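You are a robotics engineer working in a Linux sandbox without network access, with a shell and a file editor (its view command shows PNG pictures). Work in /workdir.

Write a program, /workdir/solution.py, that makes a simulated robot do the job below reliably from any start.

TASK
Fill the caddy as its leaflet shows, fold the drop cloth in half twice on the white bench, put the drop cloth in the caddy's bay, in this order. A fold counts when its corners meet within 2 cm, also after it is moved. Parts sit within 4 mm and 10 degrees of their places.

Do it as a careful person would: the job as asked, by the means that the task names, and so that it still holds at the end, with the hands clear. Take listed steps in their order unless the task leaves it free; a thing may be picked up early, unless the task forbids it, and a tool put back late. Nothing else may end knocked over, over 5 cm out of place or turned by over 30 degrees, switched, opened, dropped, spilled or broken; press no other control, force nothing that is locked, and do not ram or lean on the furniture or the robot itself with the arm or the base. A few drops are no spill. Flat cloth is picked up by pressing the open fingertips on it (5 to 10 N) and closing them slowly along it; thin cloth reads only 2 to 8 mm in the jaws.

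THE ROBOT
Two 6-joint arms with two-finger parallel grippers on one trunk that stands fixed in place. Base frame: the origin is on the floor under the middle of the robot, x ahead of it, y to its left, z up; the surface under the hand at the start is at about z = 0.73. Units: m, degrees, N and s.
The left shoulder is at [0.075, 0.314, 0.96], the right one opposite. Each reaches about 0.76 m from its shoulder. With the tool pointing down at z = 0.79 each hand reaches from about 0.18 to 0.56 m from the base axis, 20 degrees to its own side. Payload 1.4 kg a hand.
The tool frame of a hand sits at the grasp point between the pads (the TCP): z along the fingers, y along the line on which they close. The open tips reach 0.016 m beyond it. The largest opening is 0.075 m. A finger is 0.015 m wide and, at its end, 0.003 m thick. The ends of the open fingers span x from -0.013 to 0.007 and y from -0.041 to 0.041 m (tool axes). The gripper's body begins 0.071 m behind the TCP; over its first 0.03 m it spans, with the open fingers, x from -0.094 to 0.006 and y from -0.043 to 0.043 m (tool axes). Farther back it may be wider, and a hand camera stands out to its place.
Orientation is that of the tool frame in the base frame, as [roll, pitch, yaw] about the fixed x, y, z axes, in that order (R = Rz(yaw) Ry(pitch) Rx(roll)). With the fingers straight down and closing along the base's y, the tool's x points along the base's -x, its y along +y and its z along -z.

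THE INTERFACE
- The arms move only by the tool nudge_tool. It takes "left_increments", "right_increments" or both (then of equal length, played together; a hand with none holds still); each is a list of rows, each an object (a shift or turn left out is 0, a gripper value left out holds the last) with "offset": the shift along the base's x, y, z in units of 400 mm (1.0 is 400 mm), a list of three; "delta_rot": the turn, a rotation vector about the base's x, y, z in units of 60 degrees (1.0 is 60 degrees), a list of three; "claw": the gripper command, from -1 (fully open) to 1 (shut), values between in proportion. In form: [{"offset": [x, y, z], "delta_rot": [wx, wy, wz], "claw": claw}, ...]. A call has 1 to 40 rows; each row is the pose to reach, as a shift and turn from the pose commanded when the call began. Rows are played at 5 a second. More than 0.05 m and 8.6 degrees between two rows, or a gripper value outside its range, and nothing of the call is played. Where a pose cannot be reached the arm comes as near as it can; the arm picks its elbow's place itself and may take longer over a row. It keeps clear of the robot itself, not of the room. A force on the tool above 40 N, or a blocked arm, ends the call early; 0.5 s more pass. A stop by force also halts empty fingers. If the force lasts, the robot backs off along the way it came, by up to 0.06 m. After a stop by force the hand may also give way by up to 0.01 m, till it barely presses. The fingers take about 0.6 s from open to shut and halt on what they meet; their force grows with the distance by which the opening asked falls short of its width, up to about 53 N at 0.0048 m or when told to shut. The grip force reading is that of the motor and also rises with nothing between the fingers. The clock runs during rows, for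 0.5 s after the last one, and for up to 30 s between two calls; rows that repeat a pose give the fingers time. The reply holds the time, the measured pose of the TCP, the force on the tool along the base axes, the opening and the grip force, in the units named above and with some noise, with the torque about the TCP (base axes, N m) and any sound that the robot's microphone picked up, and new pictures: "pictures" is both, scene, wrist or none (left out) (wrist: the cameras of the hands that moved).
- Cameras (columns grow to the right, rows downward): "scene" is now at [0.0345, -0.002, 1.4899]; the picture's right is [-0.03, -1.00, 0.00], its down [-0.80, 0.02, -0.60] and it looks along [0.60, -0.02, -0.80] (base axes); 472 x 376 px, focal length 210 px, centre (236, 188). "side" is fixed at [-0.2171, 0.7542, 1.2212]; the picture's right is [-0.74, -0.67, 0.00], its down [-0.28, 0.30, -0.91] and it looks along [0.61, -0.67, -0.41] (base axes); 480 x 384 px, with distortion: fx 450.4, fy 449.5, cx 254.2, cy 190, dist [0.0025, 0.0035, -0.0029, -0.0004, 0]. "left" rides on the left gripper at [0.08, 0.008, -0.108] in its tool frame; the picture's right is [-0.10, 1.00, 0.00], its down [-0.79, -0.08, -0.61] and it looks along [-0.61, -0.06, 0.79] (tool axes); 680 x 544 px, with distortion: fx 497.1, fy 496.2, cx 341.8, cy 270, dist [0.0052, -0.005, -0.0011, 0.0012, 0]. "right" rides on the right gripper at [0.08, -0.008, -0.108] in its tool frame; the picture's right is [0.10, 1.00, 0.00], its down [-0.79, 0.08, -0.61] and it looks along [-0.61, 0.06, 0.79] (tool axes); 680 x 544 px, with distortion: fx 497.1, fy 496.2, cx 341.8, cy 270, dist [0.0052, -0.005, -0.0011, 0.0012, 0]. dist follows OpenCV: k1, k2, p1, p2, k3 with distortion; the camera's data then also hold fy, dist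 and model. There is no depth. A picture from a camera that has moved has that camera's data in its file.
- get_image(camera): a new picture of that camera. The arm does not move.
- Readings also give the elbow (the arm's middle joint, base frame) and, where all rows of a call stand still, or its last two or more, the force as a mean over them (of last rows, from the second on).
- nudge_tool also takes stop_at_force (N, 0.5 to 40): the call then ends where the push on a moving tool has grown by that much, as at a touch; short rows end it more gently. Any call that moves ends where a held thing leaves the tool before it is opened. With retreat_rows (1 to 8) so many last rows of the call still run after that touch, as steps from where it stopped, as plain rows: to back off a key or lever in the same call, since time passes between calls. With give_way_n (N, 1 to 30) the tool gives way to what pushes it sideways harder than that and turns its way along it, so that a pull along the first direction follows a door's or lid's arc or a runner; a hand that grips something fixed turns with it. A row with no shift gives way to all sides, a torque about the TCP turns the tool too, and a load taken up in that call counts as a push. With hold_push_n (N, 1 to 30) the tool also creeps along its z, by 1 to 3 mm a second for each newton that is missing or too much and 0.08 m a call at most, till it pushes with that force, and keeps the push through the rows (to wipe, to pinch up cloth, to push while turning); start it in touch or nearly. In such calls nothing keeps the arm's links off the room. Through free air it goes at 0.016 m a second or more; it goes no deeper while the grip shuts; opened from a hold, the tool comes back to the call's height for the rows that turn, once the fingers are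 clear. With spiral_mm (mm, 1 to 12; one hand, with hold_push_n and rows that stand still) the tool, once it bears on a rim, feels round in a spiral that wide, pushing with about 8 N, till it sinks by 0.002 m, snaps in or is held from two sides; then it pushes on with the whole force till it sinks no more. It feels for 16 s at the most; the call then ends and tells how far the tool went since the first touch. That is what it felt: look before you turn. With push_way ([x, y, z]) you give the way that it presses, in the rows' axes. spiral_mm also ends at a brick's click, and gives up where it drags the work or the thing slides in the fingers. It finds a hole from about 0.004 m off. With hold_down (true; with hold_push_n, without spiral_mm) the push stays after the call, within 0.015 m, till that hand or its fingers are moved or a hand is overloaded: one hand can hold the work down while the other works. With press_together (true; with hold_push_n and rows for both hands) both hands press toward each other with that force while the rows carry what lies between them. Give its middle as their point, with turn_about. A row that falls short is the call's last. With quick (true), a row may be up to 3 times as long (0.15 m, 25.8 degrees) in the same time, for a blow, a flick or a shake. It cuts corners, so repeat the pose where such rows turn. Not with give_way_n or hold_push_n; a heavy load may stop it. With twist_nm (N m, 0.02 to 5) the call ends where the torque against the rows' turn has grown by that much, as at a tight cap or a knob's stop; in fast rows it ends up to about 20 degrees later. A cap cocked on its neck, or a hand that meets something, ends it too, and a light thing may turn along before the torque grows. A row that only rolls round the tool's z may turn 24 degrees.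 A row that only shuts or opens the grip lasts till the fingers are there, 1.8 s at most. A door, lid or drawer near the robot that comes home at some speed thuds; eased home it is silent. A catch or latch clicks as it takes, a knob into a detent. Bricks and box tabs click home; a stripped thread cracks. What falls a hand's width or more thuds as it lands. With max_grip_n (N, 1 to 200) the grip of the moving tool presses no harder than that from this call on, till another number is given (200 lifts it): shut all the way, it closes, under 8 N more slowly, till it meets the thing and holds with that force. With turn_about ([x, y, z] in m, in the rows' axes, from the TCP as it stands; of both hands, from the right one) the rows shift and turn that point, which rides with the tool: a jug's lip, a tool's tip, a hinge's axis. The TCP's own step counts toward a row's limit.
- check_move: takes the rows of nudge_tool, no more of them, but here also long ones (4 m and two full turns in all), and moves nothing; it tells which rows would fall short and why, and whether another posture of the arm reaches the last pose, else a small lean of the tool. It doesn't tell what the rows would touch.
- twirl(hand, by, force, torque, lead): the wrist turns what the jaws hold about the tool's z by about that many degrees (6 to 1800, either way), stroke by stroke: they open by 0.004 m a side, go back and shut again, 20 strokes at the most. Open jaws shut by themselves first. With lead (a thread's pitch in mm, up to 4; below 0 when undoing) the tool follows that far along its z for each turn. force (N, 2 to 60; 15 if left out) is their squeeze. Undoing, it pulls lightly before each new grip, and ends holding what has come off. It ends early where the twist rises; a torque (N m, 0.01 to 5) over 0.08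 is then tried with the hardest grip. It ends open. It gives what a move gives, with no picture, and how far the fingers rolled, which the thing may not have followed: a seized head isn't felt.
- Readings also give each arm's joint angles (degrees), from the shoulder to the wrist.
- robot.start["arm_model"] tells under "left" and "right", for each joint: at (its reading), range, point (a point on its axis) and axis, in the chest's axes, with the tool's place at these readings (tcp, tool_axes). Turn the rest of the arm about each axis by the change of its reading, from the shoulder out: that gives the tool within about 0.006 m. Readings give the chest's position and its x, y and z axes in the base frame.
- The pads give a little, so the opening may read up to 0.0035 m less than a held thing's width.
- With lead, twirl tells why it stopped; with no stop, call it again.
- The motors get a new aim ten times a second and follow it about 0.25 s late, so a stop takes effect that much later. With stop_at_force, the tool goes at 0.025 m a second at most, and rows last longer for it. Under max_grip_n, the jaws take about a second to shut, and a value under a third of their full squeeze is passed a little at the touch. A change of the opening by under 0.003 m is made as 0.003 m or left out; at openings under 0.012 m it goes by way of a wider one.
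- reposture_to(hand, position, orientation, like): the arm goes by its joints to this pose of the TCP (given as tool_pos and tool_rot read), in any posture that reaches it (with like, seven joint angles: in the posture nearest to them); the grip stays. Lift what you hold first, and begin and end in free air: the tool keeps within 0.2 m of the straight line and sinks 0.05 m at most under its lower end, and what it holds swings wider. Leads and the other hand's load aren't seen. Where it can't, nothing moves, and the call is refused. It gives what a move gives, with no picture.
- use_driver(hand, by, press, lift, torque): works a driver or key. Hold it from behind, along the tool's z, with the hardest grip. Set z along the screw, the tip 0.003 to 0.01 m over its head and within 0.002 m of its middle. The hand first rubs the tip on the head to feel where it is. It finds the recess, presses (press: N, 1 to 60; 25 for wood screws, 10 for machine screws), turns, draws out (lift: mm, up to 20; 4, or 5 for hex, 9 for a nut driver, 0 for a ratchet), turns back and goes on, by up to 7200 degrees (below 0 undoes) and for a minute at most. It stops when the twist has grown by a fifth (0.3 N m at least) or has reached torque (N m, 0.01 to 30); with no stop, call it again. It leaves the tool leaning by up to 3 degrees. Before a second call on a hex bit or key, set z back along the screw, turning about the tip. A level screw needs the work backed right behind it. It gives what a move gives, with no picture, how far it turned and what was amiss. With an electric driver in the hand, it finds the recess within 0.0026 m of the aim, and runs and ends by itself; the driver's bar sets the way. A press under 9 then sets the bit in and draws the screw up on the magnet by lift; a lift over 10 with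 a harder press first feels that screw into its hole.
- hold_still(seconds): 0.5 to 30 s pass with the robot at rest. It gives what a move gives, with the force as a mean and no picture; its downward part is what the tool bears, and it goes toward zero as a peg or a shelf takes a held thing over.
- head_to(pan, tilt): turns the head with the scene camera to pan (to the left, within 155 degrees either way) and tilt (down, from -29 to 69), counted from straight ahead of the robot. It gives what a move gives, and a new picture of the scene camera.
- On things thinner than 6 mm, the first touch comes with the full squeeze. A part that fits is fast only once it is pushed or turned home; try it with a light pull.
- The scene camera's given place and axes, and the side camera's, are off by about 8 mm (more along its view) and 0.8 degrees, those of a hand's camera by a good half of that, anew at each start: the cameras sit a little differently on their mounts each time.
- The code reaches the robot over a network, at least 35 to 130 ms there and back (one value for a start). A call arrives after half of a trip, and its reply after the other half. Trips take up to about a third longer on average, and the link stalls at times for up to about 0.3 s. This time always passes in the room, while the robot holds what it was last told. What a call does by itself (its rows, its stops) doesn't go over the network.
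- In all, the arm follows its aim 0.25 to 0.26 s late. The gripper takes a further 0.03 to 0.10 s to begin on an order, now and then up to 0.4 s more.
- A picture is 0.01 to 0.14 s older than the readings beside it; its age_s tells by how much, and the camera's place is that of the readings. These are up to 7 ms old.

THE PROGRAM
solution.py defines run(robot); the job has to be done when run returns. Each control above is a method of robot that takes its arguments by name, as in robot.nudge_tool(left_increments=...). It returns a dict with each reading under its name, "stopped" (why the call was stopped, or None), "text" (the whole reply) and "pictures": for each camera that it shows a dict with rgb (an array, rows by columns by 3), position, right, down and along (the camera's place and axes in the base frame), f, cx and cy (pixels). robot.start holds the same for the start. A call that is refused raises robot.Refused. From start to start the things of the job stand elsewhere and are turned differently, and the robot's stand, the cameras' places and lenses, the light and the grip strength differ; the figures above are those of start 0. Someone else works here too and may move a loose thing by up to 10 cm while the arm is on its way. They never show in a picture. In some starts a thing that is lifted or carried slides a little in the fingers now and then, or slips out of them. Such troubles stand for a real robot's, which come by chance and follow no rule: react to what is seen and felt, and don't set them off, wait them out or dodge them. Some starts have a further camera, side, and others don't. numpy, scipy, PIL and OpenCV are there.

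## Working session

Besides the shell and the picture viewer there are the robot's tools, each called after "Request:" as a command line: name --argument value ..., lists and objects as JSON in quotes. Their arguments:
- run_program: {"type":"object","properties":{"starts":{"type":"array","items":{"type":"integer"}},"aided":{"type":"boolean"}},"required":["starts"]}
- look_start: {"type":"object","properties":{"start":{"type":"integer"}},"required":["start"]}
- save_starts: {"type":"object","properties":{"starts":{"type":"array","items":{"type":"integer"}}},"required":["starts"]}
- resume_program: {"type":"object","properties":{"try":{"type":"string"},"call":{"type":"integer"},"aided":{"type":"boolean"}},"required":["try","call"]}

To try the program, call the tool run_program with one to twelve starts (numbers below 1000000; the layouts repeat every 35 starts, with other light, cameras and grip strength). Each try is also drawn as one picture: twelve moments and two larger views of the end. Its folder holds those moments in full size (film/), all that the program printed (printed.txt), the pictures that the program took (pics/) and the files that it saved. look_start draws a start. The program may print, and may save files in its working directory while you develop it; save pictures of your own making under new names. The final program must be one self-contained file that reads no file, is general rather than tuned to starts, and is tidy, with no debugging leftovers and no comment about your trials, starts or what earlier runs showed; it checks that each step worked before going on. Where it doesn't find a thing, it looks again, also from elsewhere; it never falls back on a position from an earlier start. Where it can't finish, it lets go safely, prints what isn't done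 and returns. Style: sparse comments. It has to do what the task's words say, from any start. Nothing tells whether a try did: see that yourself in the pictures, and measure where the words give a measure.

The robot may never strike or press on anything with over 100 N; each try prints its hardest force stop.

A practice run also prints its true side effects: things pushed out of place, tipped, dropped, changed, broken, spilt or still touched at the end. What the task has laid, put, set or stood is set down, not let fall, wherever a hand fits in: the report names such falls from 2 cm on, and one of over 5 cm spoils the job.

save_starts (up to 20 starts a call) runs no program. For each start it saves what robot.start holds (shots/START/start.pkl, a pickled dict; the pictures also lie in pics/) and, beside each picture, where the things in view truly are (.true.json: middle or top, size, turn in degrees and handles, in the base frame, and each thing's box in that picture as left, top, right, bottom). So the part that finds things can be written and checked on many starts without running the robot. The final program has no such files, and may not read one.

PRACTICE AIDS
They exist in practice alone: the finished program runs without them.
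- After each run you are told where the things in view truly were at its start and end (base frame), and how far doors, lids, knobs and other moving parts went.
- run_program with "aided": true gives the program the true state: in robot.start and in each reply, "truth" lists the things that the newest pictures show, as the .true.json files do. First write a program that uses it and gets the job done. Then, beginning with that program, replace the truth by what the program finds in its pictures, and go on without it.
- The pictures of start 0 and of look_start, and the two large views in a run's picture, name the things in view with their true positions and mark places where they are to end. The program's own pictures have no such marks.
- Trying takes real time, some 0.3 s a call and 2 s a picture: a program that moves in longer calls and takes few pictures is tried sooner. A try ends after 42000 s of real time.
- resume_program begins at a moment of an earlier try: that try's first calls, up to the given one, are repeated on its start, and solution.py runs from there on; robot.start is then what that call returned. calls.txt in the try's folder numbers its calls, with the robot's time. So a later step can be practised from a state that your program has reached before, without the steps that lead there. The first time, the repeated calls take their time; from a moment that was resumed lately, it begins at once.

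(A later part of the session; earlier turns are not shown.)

```bash
cd /workdir; cat src/e_world.py src/f_hands.py
```

```text
# ----------------------------------------------------------- room to move

DEPTH = 0.018


class Part:
    """A paint pot (named by its colour) or a brush (numbered), maybe sunk in a hole."""

    def __init__(self, name, foot, axis=UP, sunk=0):
        self.name, self.foot, self.axis = name, np.array(foot, float), np.array(axis, float)
        self.is_pot, self.sunk = name in PAINTS, sunk
        self.radius, self.length = (0.015, 0.044) if self.is_pot else (0.007, 0.098)

    def __str__(self):
        return f'the {self.name} pot' if self.is_pot else f'brush {self.name + 1}'

    @property
    def upright(self):
        return self.axis[2] > 0.8

    @property
    def middle(self):
        return self.along(self.length / 2)

    def along(self, distance):
        return self.foot + np.multiply.outer(distance, self.axis)

    def moved(self, p, R):
        return Part(self.name, R @ self.foot + p, R @ self.axis, self.sunk)

    def seen_from(self, p, R):
        return Part(self.name, (self.foot - p) @ R, self.axis @ R, self.sunk)

    def reversed(self):
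        return Part(self.name, self.along(self.length), -self.axis)

    def levelled(self):
        """Exactly standing or lying, if it nearly is."""
        axis = unit(self.axis * ([0, 0, 1] if abs(self.axis[2]) > 0.99 else [1, 1, 0] if abs(self.axis[2]) < 0.1 else 1))
        return Part(self.name, self.middle - axis * self.length / 2, axis, self.sunk)

    def distance(self, points):
        return cylinder_distance(points - self.middle, self.axis, self.radius, self.length)

    def spheres(self):
        centres = self.along(np.linspace(self.radius, self.length - self.radius, int(self.length / self.radius)))
        return np.c_[centres, np.full(len(centres), 1.1 * self.radius)]


def outside(*excesses):
    return np.sqrt(sum(np.maximum(e, 0) ** 2 for e in excesses)) + np.minimum(reduce(np.maximum, excesses), 0)


def box_distance(points, low, high):
    return outside(*(np.maximum(a - x, x - b) for x, a, b in zip(np.moveaxis(points, -1, 0), low, high)))


def cylinder_distance(offsets, axis, radius, length):
    axial = offsets @ axis
    radial = np.sqrt(np.abs(np.einsum('...i,...i', offsets, offsets) - axial ** 2))
    return outside(radial - radius, np.abs(axial) - length / 2)


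@cache
def hand_spheres(width):
    """The hand as spheres (x, y, z, radius) in the tool frame."""
    spheres = [(80, 0, -108, 24), (45, 0, -125, 14), (-44, 0, -120, 34), (-44, 0, -165, 42)]
    spheres += [(x, y, -86, 17) for x in (-79, -55, -31, -8) for y in (-42, -14, 14, 42)]
    for z, front, thick in ((15, -5, 3), (8, -10, 4.5), (0, -17, 5.5), (-8, -24, 7), (-17, -32, 9), (-28, -42, 14),
                            (-40, -53, 19), (-52, -66, 24), (-64, -82, 24)):
        pad = [(x, 0) for x in np.linspace(front, 6.5, 2 + int(-front / 11))]
        back = [(6.5, thick), (front / 2, 0.7 * thick), (front, 0.3 * thick)]
        spheres += [(x, side * (500 * width + y), z, 0.5) for x, y in pad + back for side in (1, -1)]
    return np.array(spheres) / 1000


def placed(spheres, p, R):
    return spheres[:, :3] @ R.mT + p[..., None, :]


class World:
    """What is known about the bench."""

    def __init__(self, caddy, board, sheet):
        self.arms = ()
        self.caddy, self.board, self.sheet = caddy, board, sheet
        self.parts = {i: self.brush_at_home(i) for i in range(3)}
        self.done = set()

    def brush_at_home(self, i):
        return Part(i, self.board.world([0.052 * (i - 1), 0.105, Board.TOP]), sunk=DEPTH)

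    def seat(self, name):
        """The part as it is to sit in the caddy."""
        return Part(name, self.caddy.world([*Caddy.HOLES[name][:2], Caddy.FLOOR]), sunk=DEPTH)

    def regions(self, points):
        """Which points lie over the bench, the cloth, the board and the caddy."""
        sheet, board, caddy = (mark.local(points)[..., :2] for mark in (self.sheet, self.board, self.caddy))
        bench = (np.abs(points[..., 0] - self.sheet.place[0]) < 0.25) & (np.abs(points[..., 1] + 0.1) < 0.7)
        return bench, *((np.abs(at) < half).all(-1) for at, half in ((sheet, Sheet.HALF), (board, (0.075, 0.145)), (caddy, (0.105, 0.188))))

    def floor(self, points):
        bench, sheet, board, caddy = self.regions(points)
        block = caddy & (self.caddy.local(points)[..., 1] < -0.078)
        return BENCH + np.select([block, caddy, board, sheet, bench], [Caddy.TOP, Caddy.FLOOR, Board.TOP, 0.001, 0], np.nan)

    def albedo(self, points):
        """The colour of the ground as a multiple of the bench's."""
        bench, sheet, board, caddy = (region[..., None] for region in self.regions(points))
        bench = bench & (points[..., 1:2] < self.board.place[1] + 0.15)
        return np.select([caddy, board, sheet, bench], np.array(
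            [(0.8, 0.69, 0.53), (0.77, 0.63, 0.44), (1.22, 1.19, 1.11), (1, 1, 1)]), np.nan)

    def distance(self, points, skip=()):
        """From points to the nearest thing other than the bench top; exact up to some centimetres."""
        def near(centre, radius):
            return box_distance(centre, low, high) < radius + 0.07

        flat = points.reshape(-1, 3).T.copy()
        low, high = flat.min(1, initial=9), flat.max(1, initial=-9)
        sheet = self.sheet.local(points)
        gaps = [np.maximum(0.82 * (Sheet.HALF[0] + 0.02 + 0.7 * sheet[..., 2] - sheet[..., 0]), np.abs(sheet[..., 1] + 0.03) - 0.27)]
        if near(self.caddy.frame[0], 0.215):
            at = self.caddy.local(points)
            gaps += [np.maximum(box_distance(at, (-0.105, -0.078, -1), (0.105, 0.188, Caddy.RIM)),
                                -box_distance(at, (-0.1, -0.073, Caddy.FLOOR), (0.1, 0.183, 1))),
                     box_distance(at, (-0.105, -0.188, -1), (0.105, -0.078, Caddy.TOP))]
        if near(self.board.frame[0], 0.165):
            at = self.board.local(points)
            gaps += [box_distance(at, (-0.075, -0.145, -1), (0.075, 0.145, Board.TOP)),
                     box_distance(at, (-0.067, 0.09, -1), (0.067, 0.12, 0.03))]
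        gaps += [part.distance(points) for name, part in self.parts.items() if name not in skip and near(part.middle, 0.03)]
        return reduce(np.minimum, gaps)

    def clearance(self, spheres, p, R, skip=()):
        points = placed(spheres, p, R)
        return (np.minimum(self.distance(points, skip), points[..., 2] - BENCH + 0.004) - spheres[:, 3]).min(-1)


def arm_spheres(base, q, width):
    """Centres and radii of spheres that cover an arm, for one or many postures."""
    p, R, (_, shoulder, elbow, knuckle, wrist, _), axes = forward(base, q)
    knob = elbow + 0.06 * unit(np.cross(knuckle - elbow, axes[2]))
    links = [(a + t * (b - a), r) for a, b, r in ((shoulder, elbow, 0.04), (knob, knuckle, 0.035)) for t in (0.2, 0.4, 0.6, 0.8)]
    links += [(elbow, 0.055), (knob, 0.048), (knuckle, 0.045), (wrist, 0.04), (wrist + 0.06 * axes[4], 0.038)]
    hand = hand_spheres(width)
    hand = hand[(hand[:, 3] > 0.01) | (np.arange(len(hand)) % 7 == 0)]
    centres = np.concatenate([np.stack([centre for centre, _ in links], -2), placed(hand, p, R)], -2)
    return centres, np.r_[[r for _, r in links], hand[:, 3]]


def arms_gap(postures, width):
    """Room between the arms: the lesser of the true one and the one that the robot reckons with."""
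    gaps = []
    for true in (0, 1):
        (a, ra), (b, rb) = (arm_spheres(arm.base + true * arm.shift, q + true * arm.offsets, width) for arm, q in postures.items())
        squares = (a * a).sum(-1)[..., None] + (b * b).sum(-1)[..., None, :] - 2 * a @ b.mT
        gaps.append((np.sqrt(np.abs(squares)) - ra[:, None] - rb).min((-1, -2)))
    return np.minimum(*gaps)


def trunk_clearance(arm, spheres, p, R):
    """Distance to the robot's own trunk: the lesser of the true one and the one that the robot reckons with."""
    points = np.array([placed(spheres, p, R) + 0.004 * EAST, placed(spheres, *forward(arm.base, arm.joints(p, R))[:2])])
    plate = box_distance(points, (-1, -0.405, 0.79), (0.167, 0.405, 0.86))
    shoulder = cylinder_distance(points - arm.base - 1.05 * UP, UP, 0.09, 0.4)
    return (np.minimum(plate, shoulder) - spheres[:, 3]).min((0, -1)) - arm.shyness


class Worker(Body):
    """Moves about the bench and looks at it."""

    def __init__(self, robot):
        super().__init__(robot)
        self.world, self.sightings = None, []

    def picture(self, arm):
        """What the arm's camera shows now."""
        pictures = self.reply.get('pictures') or {}
        if arm.name not in pictures:
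            pictures = self.robot.get_image(camera=arm.name)['pictures']
        return View(pictures[arm.name], arm).hide_gripper()

    def parking(self, arm):
        out = radians(72) * arm.side
        return at_height(arm.base + 0.33 * level(out), 0.98), hand_frame(out, 0.1)

    def route(self, arm, pose, load=None, start=None):
        """The lowest joint path to the pose that keeps clear of everything."""
        spheres = hand_spheres(max(arm.opening, arm.width))
        spheres = spheres if load is None else np.vstack([spheres, load.spheres()])
        skip = () if load is None else (load.name,)
        start = arm.q if start is None else start
        ends = arm.pose(start), pose
        best = -1, None
        for z in np.arange(min(ends[0][0][2], pose[0][2]), 1.02, 0.025):
            over = [arm.raised(p, R, z) for p, R in ends]
            try:
                rise = arm.line(over[:1], start)
                across = arm.arc(over[1], rise[-1])
                path = np.vstack([rise, across, arm.line([pose], across[-1])])
            except Trouble:
                continue
            p, R = arm.pose(path)
            wanted = np.minimum(0.02, 0.25 * np.minimum(norm(p - p[0], axis=1), norm(p - p[-1], axis=1)))
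            margin = np.minimum(self.world.clearance(spheres, p, R, skip) - wanted, trunk_clearance(arm, spheres, p, R))
            margin = margin.min() - min(0, margin[0], margin[-1])
            best = max(best, (margin, path), key=lambda option: option[0])
            if margin >= -0.001:
                break
        if best[0] < -0.015:
            raise Trouble(f'no free way for the {arm.name} hand')
        return best[1]

    def travel(self, goals, load=None, speed=1.0, **options):
        paths = {arm: self.route(arm, pose, load) for arm, pose in goals.items()}
        for idle in set(self.arms) - set(goals):
            if arms_gap({**paths, idle: idle.q}, OPEN).min() < 0.06:
                self.move({idle: self.route(idle, self.parking(idle))})
        return self.move(paths, speed, **options)

    def park(self, *arms):
        away = {arm: self.parking(arm) for arm in arms if norm(arm.pose()[0] - self.parking(arm)[0]) > 0.05}
        if away:
            self.travel(away)

    def viewpoint(self, arm, target, distance, swing, pitch, lowest=0.9, row=130):
        """The usable pose nearest to one that shows target in that row, swing degrees off the arm's direction."""
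        swings, pitches, distances = (a.ravel() for a in np.meshgrid(
            np.arange(-60, 61, 15), np.arange(-25, 46, 10), np.arange(-0.09, 0.16, 0.03)))
        R = hand_frame(bearing(target - arm.base) + radians(swing + swings), radians(pitches))
        ray = R @ arm.eye[1] @ unit(np.array([0, (row - 270) / 497, 1]))
        p = target - ray * (distance + distances)[:, None] - R @ arm.eye[0]
        cost = np.abs(swings) / 30 + np.abs(pitches - pitch) / 20 + np.abs(distances) / 0.05
        cost += 100 * ((arm.slack(p, R) < 0.08) | (p[:, 2] < lowest) | (trunk_clearance(arm, hand_spheres(OPEN), p, R) < 0.02))
        cost += 100 * (self.world.clearance(hand_spheres(OPEN), p, R) < 0.03) + 100 * (np.abs(bearing(p - arm.base)) > 1.6)
        best = cost.argmin()
        return (p[best], R[best]) if cost[best] < 100 else None

    def overview(self):
        """Rough places of caddy, board and cloth from the head camera."""
        self.move({arm: arm.arc(self.parking(arm)) for arm in self.arms}, openings={arm: OPEN for arm in self.arms})
        for pan, tilt in ((0, 56), (-12, 50), (12, 62)):
            view = View(self.call('head_to', pan=pan, tilt=tilt)['pictures']['scene'])
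            found = [find_landmark(Caddy([0.47, -0.35, 0]), view, radians(np.arange(0, 360, 6))),
                     find_landmark(Board([0.42, 0.28, 0]), view, radians(np.arange(-180, 0, 6))),
                     find_landmark(Sheet([0.45, 0.05, 0]), view, radians(np.arange(-24, 25, 4)))]
            if min(share for _, share in found) > 0.35:
                return World(*(mark for mark, _ in found))
        raise Trouble('caddy, board and cloth were not all found')

    def survey(self):
        """Calibrate both arms on the landmarks. Gives the pictures taken."""
        world = self.world
        holes, board, sheet = world.caddy.world([0, -0.12, 0.02]), world.board.frame[0], world.sheet
        wishes = {self.left: [(board + [-0.06, 0, 0], 0.42, 0, -15), (board + [-0.14, 0.02, 0], 0.36, 10, -25),
                              (board + [0.03, 0.03, 0], 0.36, 50, -5), (board + [0.17, 0.02, 0], 0.36, 0, -15),
                              (board + [0.13, 0, 0], 0.32, -50, 5), (board + [0.1, -0.03, 0], 0.3, 30, 25),
                              (sheet.world([0.08, 0.05, 0]), 0.34, 0, 25), (sheet.world([-0.13, 0.12, 0]), 0.33, -30, 5)],
                  self.right: [(holes, 0.36, 0, -5), (holes, 0.26, -45, 5), (holes, 0.22, 0, 35), (holes, 0.24, 45, 15),
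                               (sheet.world([-0.1, -0.08, 0]), 0.33, 20, 5), (sheet.world([0.1, -0.08, 0]), 0.32, -20, 25),
                               (holes, 0.2, 15, -15), (world.caddy.frame[0], 0.36, -15, 15)]}
        shots = {arm: [] for arm in self.arms}
        for pair in zip(*wishes.values()):
            goals = {arm: self.viewpoint(arm, *wish) or self.parking(arm) for arm, wish in zip(wishes, pair)}
            if goals[self.left][0][1] - goals[self.right][0][1] < 0.25:
                goals[self.right] = self.parking(self.right)
            self.move({arm: arm.arc(pose) for arm, pose in goals.items()}, rest=1, pictures='wrist')
            for arm in goals:
                shots[arm].append((self.reply['pictures'][arm.name], arm.q))
        views, sheets = {}, {}
        for arm, mark in zip(self.arms, (world.board, world.caddy)):
            if not calibrate_eye(arm, [picture for picture, _ in shots[arm]]):
                raise Trouble(f'the {arm.name} camera does not show its fingers')
            views[arm] = [View(picture, arm, q).hide_gripper() for picture, q in shots[arm]]
            if calibrate_arm(arm, views[arm], mark) < 150:
                raise Trouble(f'the {arm.name} camera does not show its landmark')
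            sheets[arm] = sweep(sheet, views[arm], 0.04, 0.004, radians(np.arange(-4, 5)), 4)[0][1]
        self.sightings = [s for arm, mark in zip(self.arms, (world.board, world.caddy))
                          for view in views[arm] for s in sight(view, [mark])]
        for arm in self.arms:
            self.sightings += [(view, sheet, *rest) for view in views[arm] for _, _, *rest in sight(view, [sheets[arm]], 5)]
        views, landmarks = sum(views.values(), []), [world.caddy, world.board, sheet]
        for scale in (20, 6, 2):
            adjust(self.sightings, self.arms, landmarks, scale)
        for reach in (5, 3, 2):
            self.sightings = [s for view in views for s in sight(view, landmarks, reach)]
            adjust(self.sightings, self.arms, landmarks, reach / 4)
        world.parts = {i: world.brush_at_home(i) for i in range(3)}
        return views
```

```bash
cd /workdir; cat src/g_parts.py src/h_grasp.py
```

```text
# ---------------------------------------------------- seeing pots and brushes

def ramp(x, low, high):
    return np.clip((x - low) / (high - low), 0, 1)


def blur(image, sigma):
    if sigma < 3:
        return cv2.GaussianBlur(image, (0, 0), sigma)
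    size = (int(2.45 * sigma) | 1,) * 2
    return cv2.blur(cv2.blur(image, size), size)


class Profile:
    """A turned shape, in millimetres and degrees.

    Rings are (height, radius, slope of the face below, slope of the face above); stops are (height, radius, tint).
    """

    def __init__(self, rings, stops):
        rows = [(s, r, a, below, above, 0) for s, r, below, above in rings
                for a in (range(-60, 61, 20) if below == above else range(10, 360, 20))]
        rows += [(s, r, 0, 0, 0, side) for s, r, _ in stops for side in (1, -1)]
        patches = [(s, r, a, 0, tint) for s, r, tint in stops for a in (-40, 0, 40)]
        for (s, r, _, _), face, (_, _, tint) in ((rings[0], -90, stops[0]), (rings[-1], 90, stops[-1])):
            patches += [(s, 0.8 * r, a, face, tint) for a in range(0, 360, 30)]
        self.tints = np.array([patch[4] for patch in patches])
        self.patches = np.transpose([patch[:4] for patch in patches] * np.array([0.001, 0.001, pi / 180, pi / 180]))
        self.rows = np.transpose(rows * np.array([0.001, 0.001, pi / 180, pi / 180, pi / 180, 1]))

    @staticmethod
    def surface(feet, axes, eye, s, r, angles, slopes, sides=0):
        """Points at angles from the side that faces the eye, their radial directions, and how squarely they are seen."""
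        feet, axes = feet[:, None], axes[:, None]
        height = ((eye - feet) * axes).sum(-1)
        across = eye - feet - height[..., None] * axes
        distance = norm(across, axis=-1)
        angles = angles + sides * np.arccos(np.minimum(r / np.maximum(distance, 1e-6), 1))
        radial = cos(angles)[..., None] * unit(across) + sin(angles)[..., None] * np.cross(axes, unit(across))
        facing = np.max([cos(slope) * (distance * cos(angles) - r) + sin(slope) * (height - s) for slope in slopes], 0)
        facing = np.where(sides != 0, distance - r, facing) / np.hypot(distance, height - s)
        return feet + s[:, None] * axes + r[:, None] * radial, radial, facing

    def contour(self, feet, axes, eye):
        """Contour points and tangents for many placings, and which of them face the eye."""
        s, r, angles, below, above, sides = self.rows
        points, radial, facing = self.surface(feet, axes, eye, s, r, angles, (below, above), sides)
        return points, np.where(sides[:, None] != 0, axes[:, None], np.cross(axes[:, None], radial)), facing > 0.1

    def skin(self, feet, axes, eye):
        """Points on the side and on both ends, and which of them face the eye."""
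        s, r, angles, slopes = self.patches
        points, _, facing = self.surface(feet, axes, eye, s, r, angles, [slopes])
        return points, facing > 0.25


POT = Profile([(0, 13.5, -90, -45), (1.5, 15, -45, 0), (12, 15, 0, 0), (28, 15, 0, 0), (31.1, 15, 0, 0), (33, 14.7, 0, 0),
               (42.8, 14.7, 0, 45), (44, 13.9, 45, 90)],
              [(4, 15, 'paint'), (9, 15, 'paint'), (13.5, 15, 'label'), (15, 15, 'label'), (20, 15, 'label'), (25, 15, 'label'),
               (29.7, 15, 'paint'), (36, 14.7, 'paint'), (40, 14.7, 'paint')])
BRUSH = Profile([(0, 5, -90, -45), (1.45, 6.45, -45, 0), (62.1, 6.8, 0, 0), (80.35, 6.8, 0, 0), (98, 7.3, 0, 90)],
                [(s, 6.45, 'wood') for s in range(4, 62, 6)] + [(s, 6.8, 'label') for s in (66, 71, 76)] + [(86, 6.6, 'tuft'), (93, 7.05, 'tuft')])


class Tints:
    """A picture as maps of how much each pixel looks like each paint, and of edge directions."""

    def __init__(self, view, world):
        self.view, self.maps, self.lenience = view, {}, 0
        uv = grid(340, 12)[:, :2] + view.centre
        colours, seen = view.sample(uv)
        ratios = (colours / world.albedo(view.on_plane(uv, BENCH)))[seen]
        known = np.isfinite(ratios[:, 0])
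        white = np.median(ratios[known] if known.sum() > 30 else colours[seen], 0).astype(np.float32)
        self.logs = np.log(view.image / white + 0.04)
        self.scale = 0.001 * view.focal[0] / norm(view.on_plane([view.centre[0], 150], BENCH + 0.03) - view.p)
        self.scale = max(self.scale, 1.2)
        smooth = blur(self.logs, 0.5 * self.scale)
        gx, gy = (self.scale * cv2.Sobel(smooth, -1, *order, scale=1 / 8) for order in ((1, 0), (0, 1)))
        tensor = blur(np.stack([gx * gx - gy * gy, 2 * gx * gy, gx * gx + gy * gy], -1).mean(2), 0.5 * self.scale)
        crest = cv2.dilate(tensor[..., 2], cv2.getStructuringElement(cv2.MORPH_ELLIPSE, (int(3 * self.scale) | 1,) * 2))
        self.ridges = tensor * ((view.hidden == 0) / (np.sqrt(tensor[..., 2] * crest) + 0.018 ** 2))[..., None]

    def __getitem__(self, tint):
        if tint not in self.maps:
            r, g, b = np.moveaxis(blur(self.logs, 0.5 * self.scale), -1, 0)
            redness, warmth, light = r - g, (r + g) / 2 - b, (r + g + b) / 3
            neutral = ramp(np.abs(redness + 0.02) + np.abs(warmth), 0.3, 0.15)
            self.maps = {'red': ramp(redness - 0.4 * warmth, 0.2, 0.45), 'green': ramp(0.2 * np.minimum(warmth, 0) * 3 - redness, 0.12, 0.3),
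                         'blue': ramp(warmth - 0.25 * ramp(light, -0.8, -1.6), -0.35, -0.6),
                         'yellow': ramp(warmth - 1.5 * np.abs(redness), 0.35, 0.65),
                         'black': np.maximum(neutral * ramp(light, -0.2, -0.7), ramp(light, -1.5, -2) * ramp(np.abs(redness) + np.abs(warmth), 0.6, 0.4)),
                         'white': neutral * ramp(light, -1.0, -0.6),
                         'label': ramp(np.abs(redness) + np.abs(warmth), 0.6, 0.3) * ramp(light, -1.3, -0.9),
                         'wood': ramp(warmth, 0.15, 0.3) * ramp(warmth, 0.8, 0.6) * ramp(redness, 0, 0.08),
                         'tuft': ramp(warmth, 0.08, 0.2) * ramp(warmth, 0.6, 0.45)}
        return self.maps[tint]

    def promise(self, name, middles):
        """A quick guess of where a part may be, and where that can be seen."""
        a, b, strength = np.moveaxis(blur(self.ridges, 10 * self.scale), -1, 0)
        tint = blur(self[name if name in PAINTS else 'wood'], 6 * self.scale)
        return self.view.sample(self.view.project(middles)[:, None], tint * (strength - 0.7 * np.hypot(a, b)))

    def score(self, name, feet, axes, sunk):
        """How well each placing of a part fits edges and tints, and the share of it that is in view."""
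        view, profile = self.view, POT if name in PAINTS else BRUSH
        points, tangents, facing = profile.contour(feet, axes, view.p)
        uv = view.project(points)
        x, y = np.moveaxis(unit(view.project(points + 1e-4 * tangents) - uv), -1, 0)
        ridges, seen = view.sample(uv, self.ridges)
        facing &= profile.rows[0] >= sunk
        seen &= facing
        edges = (((y * y - x * x) * ridges[..., 0] - 2 * x * y * ridges[..., 1]) * seen).sum(1) / (seen.sum(1) + 3)
        points, shown = profile.skin(feet, axes, view.p)
        uv, tints = view.project(points), []
        for tint in dict.fromkeys(profile.tints):
            chosen = profile.tints == tint
            values, visible = view.sample(uv[:, chosen], self[name if tint == 'paint' else tint])
            visible &= shown[:, chosen] & (profile.patches[0, chosen] >= sunk)
            tints.append(((values * visible).sum(1) + 0.5) / (visible.sum(1) + 1))
        self.debug = edges, tints  #D
        return edges * np.maximum(tints[0], self.lenience) * (0.7 + 0.3 * np.mean(tints[1:], 0)), seen.sum(1) / facing.sum(1)


def joint_score(pictures, name, feet, axes, sunk=0):
    total, weight = np.zeros(len(feet)), np.full(len(feet), 0.15)
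    for picture in pictures:
        inside = (np.abs(picture.view.project(feet) - [340, 210]) < [390, 260]).all(1)
        if inside.any():
            scores, shares = picture.score(name, feet[inside], axes[inside], sunk)
            total[inside] += scores * shares ** 2
            weight[inside] += shares ** 2
    return total / weight


def fit_part(part, views, reaches, spread, frame=np.eye(3)):
    """Move the part till its contour fits the pictures. The spread of turn and shift is along the frame's axes."""
    state, profile = np.zeros(6), POT if part.is_pot else BRUSH
    for reach in reaches:
        residuals, jacobians, visible = [], [], 0
        for view in views:
            points, tangents, facing = (a[0] for a in profile.contour(part.foot[None], part.axis[None], view.p))
            pixel = norm(part.middle - view.p) / view.focal[0]
            facing = facing & (profile.rows[0] >= part.sunk)
            pixels, normal, found, seen = view.match(Edges(points, tangents, 0), max(np.round(reach / pixel), 1.5))
            found, visible = found & facing, visible + (seen & facing).sum()
            residual, gradient = view.misfit(points[found], pixels[found], normal[found])
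            residuals.append(residual * pixel)
            jacobians.append(twist_jacobian(points[found] @ frame, gradient @ frame, part.middle @ frame) * pixel)
        residual, jacobian, step = np.concatenate(residuals), np.vstack(jacobians), np.zeros(6)
        for _ in range(3):
            step += robust_step(residual + jacobian @ step, jacobian, reach / 4, state + step, np.array(spread))
        state += step
        R = turn(frame @ step[:3])
        part = part.moved(part.middle - R @ part.middle + frame @ step[3:], R)
    part.quality = np.exp(-((residual + jacobian @ step) / 0.0005) ** 2).sum() / (visible + 5)
    return part


def find_part(name, pictures, world, centre, reach):
    """The places round centre where the part seems to stand or lie, best first."""
    model = Part(name, centre)
    spots = at_height(centre, 0) + grid(reach, 0.003)
    spots[:, 2] = world.floor(spots)
    spots = spots[np.isfinite(spots[:, 2])]
    if not len(spots):
        return []
    directions = level(radians(np.arange(0, 180 if model.is_pot else 360, 12 if model.is_pot else 6)))
    found, many = [], 900 if name in ('red', 'yellow', 'green', 'blue') else 3000
    for axes, rise, count in ((UP[None], model.length / 2, many), (directions, model.radius, many // 6)):
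        values, seen = np.transpose([p.promise(name, spots + rise * UP) for p in pictures], (1, 0, 2, 3))[..., 0]
        middles = spots[np.argsort(-(values * seen).sum(0) / (seen.sum(0) + 0.3))[:count]] + rise * UP
        scores = np.array([joint_score(pictures, name, middles - axis * model.length / 2, np.tile(axis, (len(middles), 1)))
                           for axis in axes])
        best, axes = scores.max(0), axes[scores.argmax(0)]
        for _ in range(3):
            i = best.argmax()
            if best[i] > 0.1:
                found.append(settle(Part(name, middles[i] - axes[i] * model.length / 2, axes[i]), pictures))
            best[norm(middles - middles[i], axis=1) < 0.015] = 0
    return sorted(found, key=lambda part: -part.score)


def rated(part, pictures):
    part.score = joint_score(pictures, part.name, part.foot[None], part.axis[None], part.sunk)[0] * np.sqrt(part.quality)
    return part


def settle(part, pictures):
    """Refine a rough placing, either way round."""
    views = [picture.view for picture in pictures]
    spread = [0.025, 0.025, 0.2, 0.004, 0.004, 0.002]
    fits = [rated(fit_part(guess, views, (0.003, 0.002, 0.0012, 0.0008, 0.0006), spread), pictures)
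            for guess in [part, part.reversed()][:1 if part.sunk else 2]]
    fits.sort(key=lambda fit: -fit.score * (0.6 if fit.axis[2] < -0.8 else 1))
    fits[0].rival = fits[-1].score  #D
    return fits[0]


def find_held(held, picture):
    """The part in the tool frame, after whatever it has slid or turned in the fingers."""
    view, picture.lenience = picture.view, 0.6 if held.is_pot else 1
    p, R = view.tool()

    def refined(guess):
        fit = fit_part(guess, [view], (0.0012, 0.0008, 0.0006, 0.0005), [0.02, 0.06, 0.02, 0.002, 0.001, 0.002], R)
        return rated(fit, [picture])

    guess = held.moved(p, R)
    across = unit(np.cross(R[:, 1], guess.middle - view.p))
    shifts = grid(0.012, 0.001)[:, :2]
    shifts = shifts[np.abs(wrap(shifts[:, 1] * 500 * pi)) < 1] @ [across, np.cross(across, R[:, 1])]
    axes = np.repeat(about(R[:, 1], radians(np.arange(-27, 28, 3))) @ guess.axis, len(shifts), 0)
    feet = guess.middle + np.resize(shifts, axes.shape) - axes * held.length / 2
    scores = joint_score([picture], held.name, feet, axes, held.sunk)
    same = refined(guess)
    moved = max((refined(Part(held.name, feet[i], axes[i], held.sunk)) for i in np.argsort(-scores)[:3]), key=lambda fit: fit.score)
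    turned = refined(moved.reversed())
    log('   held scores', [round(float(f.score), 2) for f in (same, moved, turned)])  #D
    best = max((1.1 * same.score, 0, same), (moved.score, 1, moved), (0.8 * turned.score * (not held.sunk), 2, turned))[2]
    return best.seen_from(p, R), best.score


def find_seat(name, view, world, held):
    """Where the picture shows the part's seat, or None. Corrects the caddy's place."""
    caddy = world.caddy
    masked = view.without([held.moved(*view.tool()), *(world.parts[other] for other in world.done)])
    across = frame_along(unit(world.seat(name).foot - view.p), view.R[:, 0])
    for reach in (0.006, 0.024, 0):
        guess = caddy if reach else sweep(caddy, [masked], 0.12, 0.004, radians(np.arange(-30, 31, 3)), 8)[0][1]
        edges, shifts = guess.holes().moved(*guess.frame), grid(reach or 0.01, 0.002) @ across.T
        camera = copy(masked)
        camera.p = view.p - shifts[masked.support(edges, shifts, 5).argmax()]
        for reaches in ((12, 8, 5), (5, 3, 2)):
            fitting, visible = fit_camera(camera, edges, reaches, 0.008, 0.005)
        if fitting > 0.5 * visible + 10:
            R = view.R @ camera.R.T
            seat = Part(name, guess.world([*Caddy.HOLES[name][:2], Caddy.FLOOR]), sunk=DEPTH).moved(view.p - R @ camera.p, R)
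            caddy.place = guess.place + [0, 0, turn_of(R)[2]]
            caddy.place[:2] += (seat.foot - world.seat(name).foot)[:2]
            world.parts.update({other: world.seat(other) for other in world.done})
            return seat
    return None


# -------------------------------------------------------------------- grasps

SPINS = radians(np.arange(0, 360, 10))


def grips(part):
    """Ways to hold the part, each as the part in the tool frame."""
    ways = []
    for pitch in np.arange(-60, 61, 5) if part.upright else np.arange(-180, 180, 7.5):
        axis = hand_frame(0, radians(pitch)).T @ UP
        spots = ((0.036, 0.002), (0.039, 0.006)) if part.is_pot else ((0.064, 0.002), (0.072, 0.004), (0.054, 0.003))
        if not part.upright:
            spots = ((0.022, 0.003), (0.022, 0.009), (0.034, 0.006)) if part.is_pot else ((0.05, 0.009), (0.066, 0.009))
        ways += [Part(part.name, depth * UP - height * axis, axis) for height, depth in spots]
    return ways


def pitch_of(held):
    return np.arctan2(-held.axis[0], -held.axis[2])


def holding(held, target, spins, lift=0):
    """Tool poses that put the held part on the target, or above it, turned about its axis."""
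    side = NORTH if abs(target.axis[2]) > 0.7 else UP
    R = frame_along(target.axis, side) @ about(UP, spins) @ frame_along(held.axis, NORTH).T
    return target.foot - R @ held.foot + lift * UP, R


def stand_off(p, R):
    """From where the open hand looks at a part and goes to grasp it."""
    return p + R @ [0.01, 0, -0.055], R


def comfort(world, arm, helds, target, gap):
    """For each grip and spin how well the arm can work at the target; negative if it cannot."""
    p, R = (np.array(a) for a in zip(*(holding(held, target, SPINS) for held in helds)))
    away = stand_off(p, R)[0]
    stations = np.array([p, p + (0.022 + target.sunk) * UP, away, (p + away) / 2])
    q = arm.joints(stations, R)
    stretch = 1 / np.maximum(sin(np.minimum(q[..., 2].min(0) + 1.33, pi / 2)), 0.1)
    room = np.minimum(0.1 * (margins(q).min((0, -1)) - 0.04), 0.012)
    room[(R[..., 2, 2] > -0.45) | (np.abs(bearing(p - arm.base)) > 1.9) | (stretch > 2.6)] = -1
    spheres = hand_spheres(2 * (target.radius + gap))
    for at in stations:
        ok = room > 0
        room[ok] = np.minimum(room[ok], world.clearance(spheres, at[ok], R[ok], (target.name,)) - 0.002)
        ok = room > 0
        room[ok] = np.minimum(room[ok], trunk_clearance(arm, spheres, at[ok], R[ok]) - 0.003)
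    askew = np.abs(wrap(bearing(np.cross(R[..., 1], UP)) - bearing(p - arm.base)))
    return np.where(room > 0, room + 0.032 - 0.006 * (1 + R[..., 2, 2]) - 0.002 * askew - 0.008 * stretch, -1)


def resting_places(world, part, wish, count, axis=UP):
    """Free and flat places near the wished one, off the cloth if that can be."""
    spots = at_height(wish, 0) + grid(0.26, 0.0125)
    around = world.floor(spots[:, None] + (part.radius + 0.015 if axis[2] else part.length / 2 + 0.01) * level(np.arange(8) * pi / 4))
    spots[:, 2] = around[:, 0]
    free = world.distance(spots + 0.055 * UP, (part.name,))
    _, cloth, _, caddy = world.regions(spots)
    usable = (np.ptp(around, axis=1) < 0.0005) & (np.abs(world.sheet.local(spots)[:, 0] + 0.035) < 0.135) & ~caddy & (free > 0.035)
    cost = norm((spots - wish)[:, :2], axis=1) - 2 * np.minimum(free, 0.055) + cloth * (0.15 if part.is_pot else 0.3)
    cost[~usable] = np.inf
    for _ in range(count):
        if cost.min() < np.inf:
            spot = spots[cost.argmin()]
            cost[norm(spots - spot, axis=1) < 0.04] = np.inf
            yield Part(part.name, spot if axis[2] else spot + part.radius * UP - axis * part.length / 2, axis)


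class Move(NamedTuple):
    worth: float
    arm: Arm
    held: Part
    target: Part
    spin: float


def move_to(world, arm, ways, target):
    """The best way to put a part on the target, or None; ways holds grips and how good each is to take."""
    puts = comfort(world, arm, [held for held, _ in ways], target, 0.004 if target.sunk else 0.007) if ways else ()
    moves = [Move((value + put.max() + 2 * min(value, put.max())) / 4 - 0.005 * ramp(pitch_of(held), 0.4, 0.1),
                  arm, held, target, SPINS[put.argmax()]) for (held, value), put in zip(ways, puts) if put.max() > 0]
    return max(moves, key=lambda move: move.worth, default=None)


def best_move(world, part, picks, stages=range(4)):
    """Where a part had best go next: its seat, between the arms, upright near one arm, or lying another way."""
    places = {1: lambda arm: resting_places(world, part, np.array([0.33, 0, 0]), 14),
              2: lambda arm: resting_places(world, part, arm.base + 0.3 * level(-0.6 * arm.side), 6),
              3: lambda arm: (place for way in (0, 0.8, -0.8, 1.6, 2.4) for place in resting_places(
                  world, part, arm.base + 0.3 * level(-0.7 * arm.side), 1, level(way * arm.side)))}
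    options = []
    for stage in stages:
        for arm, ways in picks.items():
            if not stage:
                low, high = (0.15, 0.9) if len(ways) > 1 else (-0.3, 1)
                move = move_to(world, arm, [way for way in ways if low < pitch_of(way[0]) < high], world.seat(part.name))
                options += [move._replace(worth=move.worth - 0.012 * (arm.side > 0))] if move else []
                continue
            for target in places[stage](arm) if ways else ():
                if norm(target.middle - part.middle) > 0.04 or target.axis @ part.axis < 0.8 or len(ways) == 1:
                    move = move_to(world, arm, ways, target)
                    then = move and (move if stage == 2 else plan_move(world, target, range(stage)))
                    if then:
                        options.append(move._replace(worth=min(move.worth, then.worth) - 0.006))
                        if move.worth > 0.024:
                            break
        best = max(options, key=lambda move: move.worth, default=None)
        if best and (stage or best.worth > 0.026):
            break
    return best


def plan_move(world, part, stages=range(4)):
    helds = grips(part)
    picks = {arm: [way for way in zip(helds, comfort(world, arm, helds, part, 0.006).max(1)) if way[1] > 0] for arm in world.arms}
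    return best_move(world, part, picks, stages)
```

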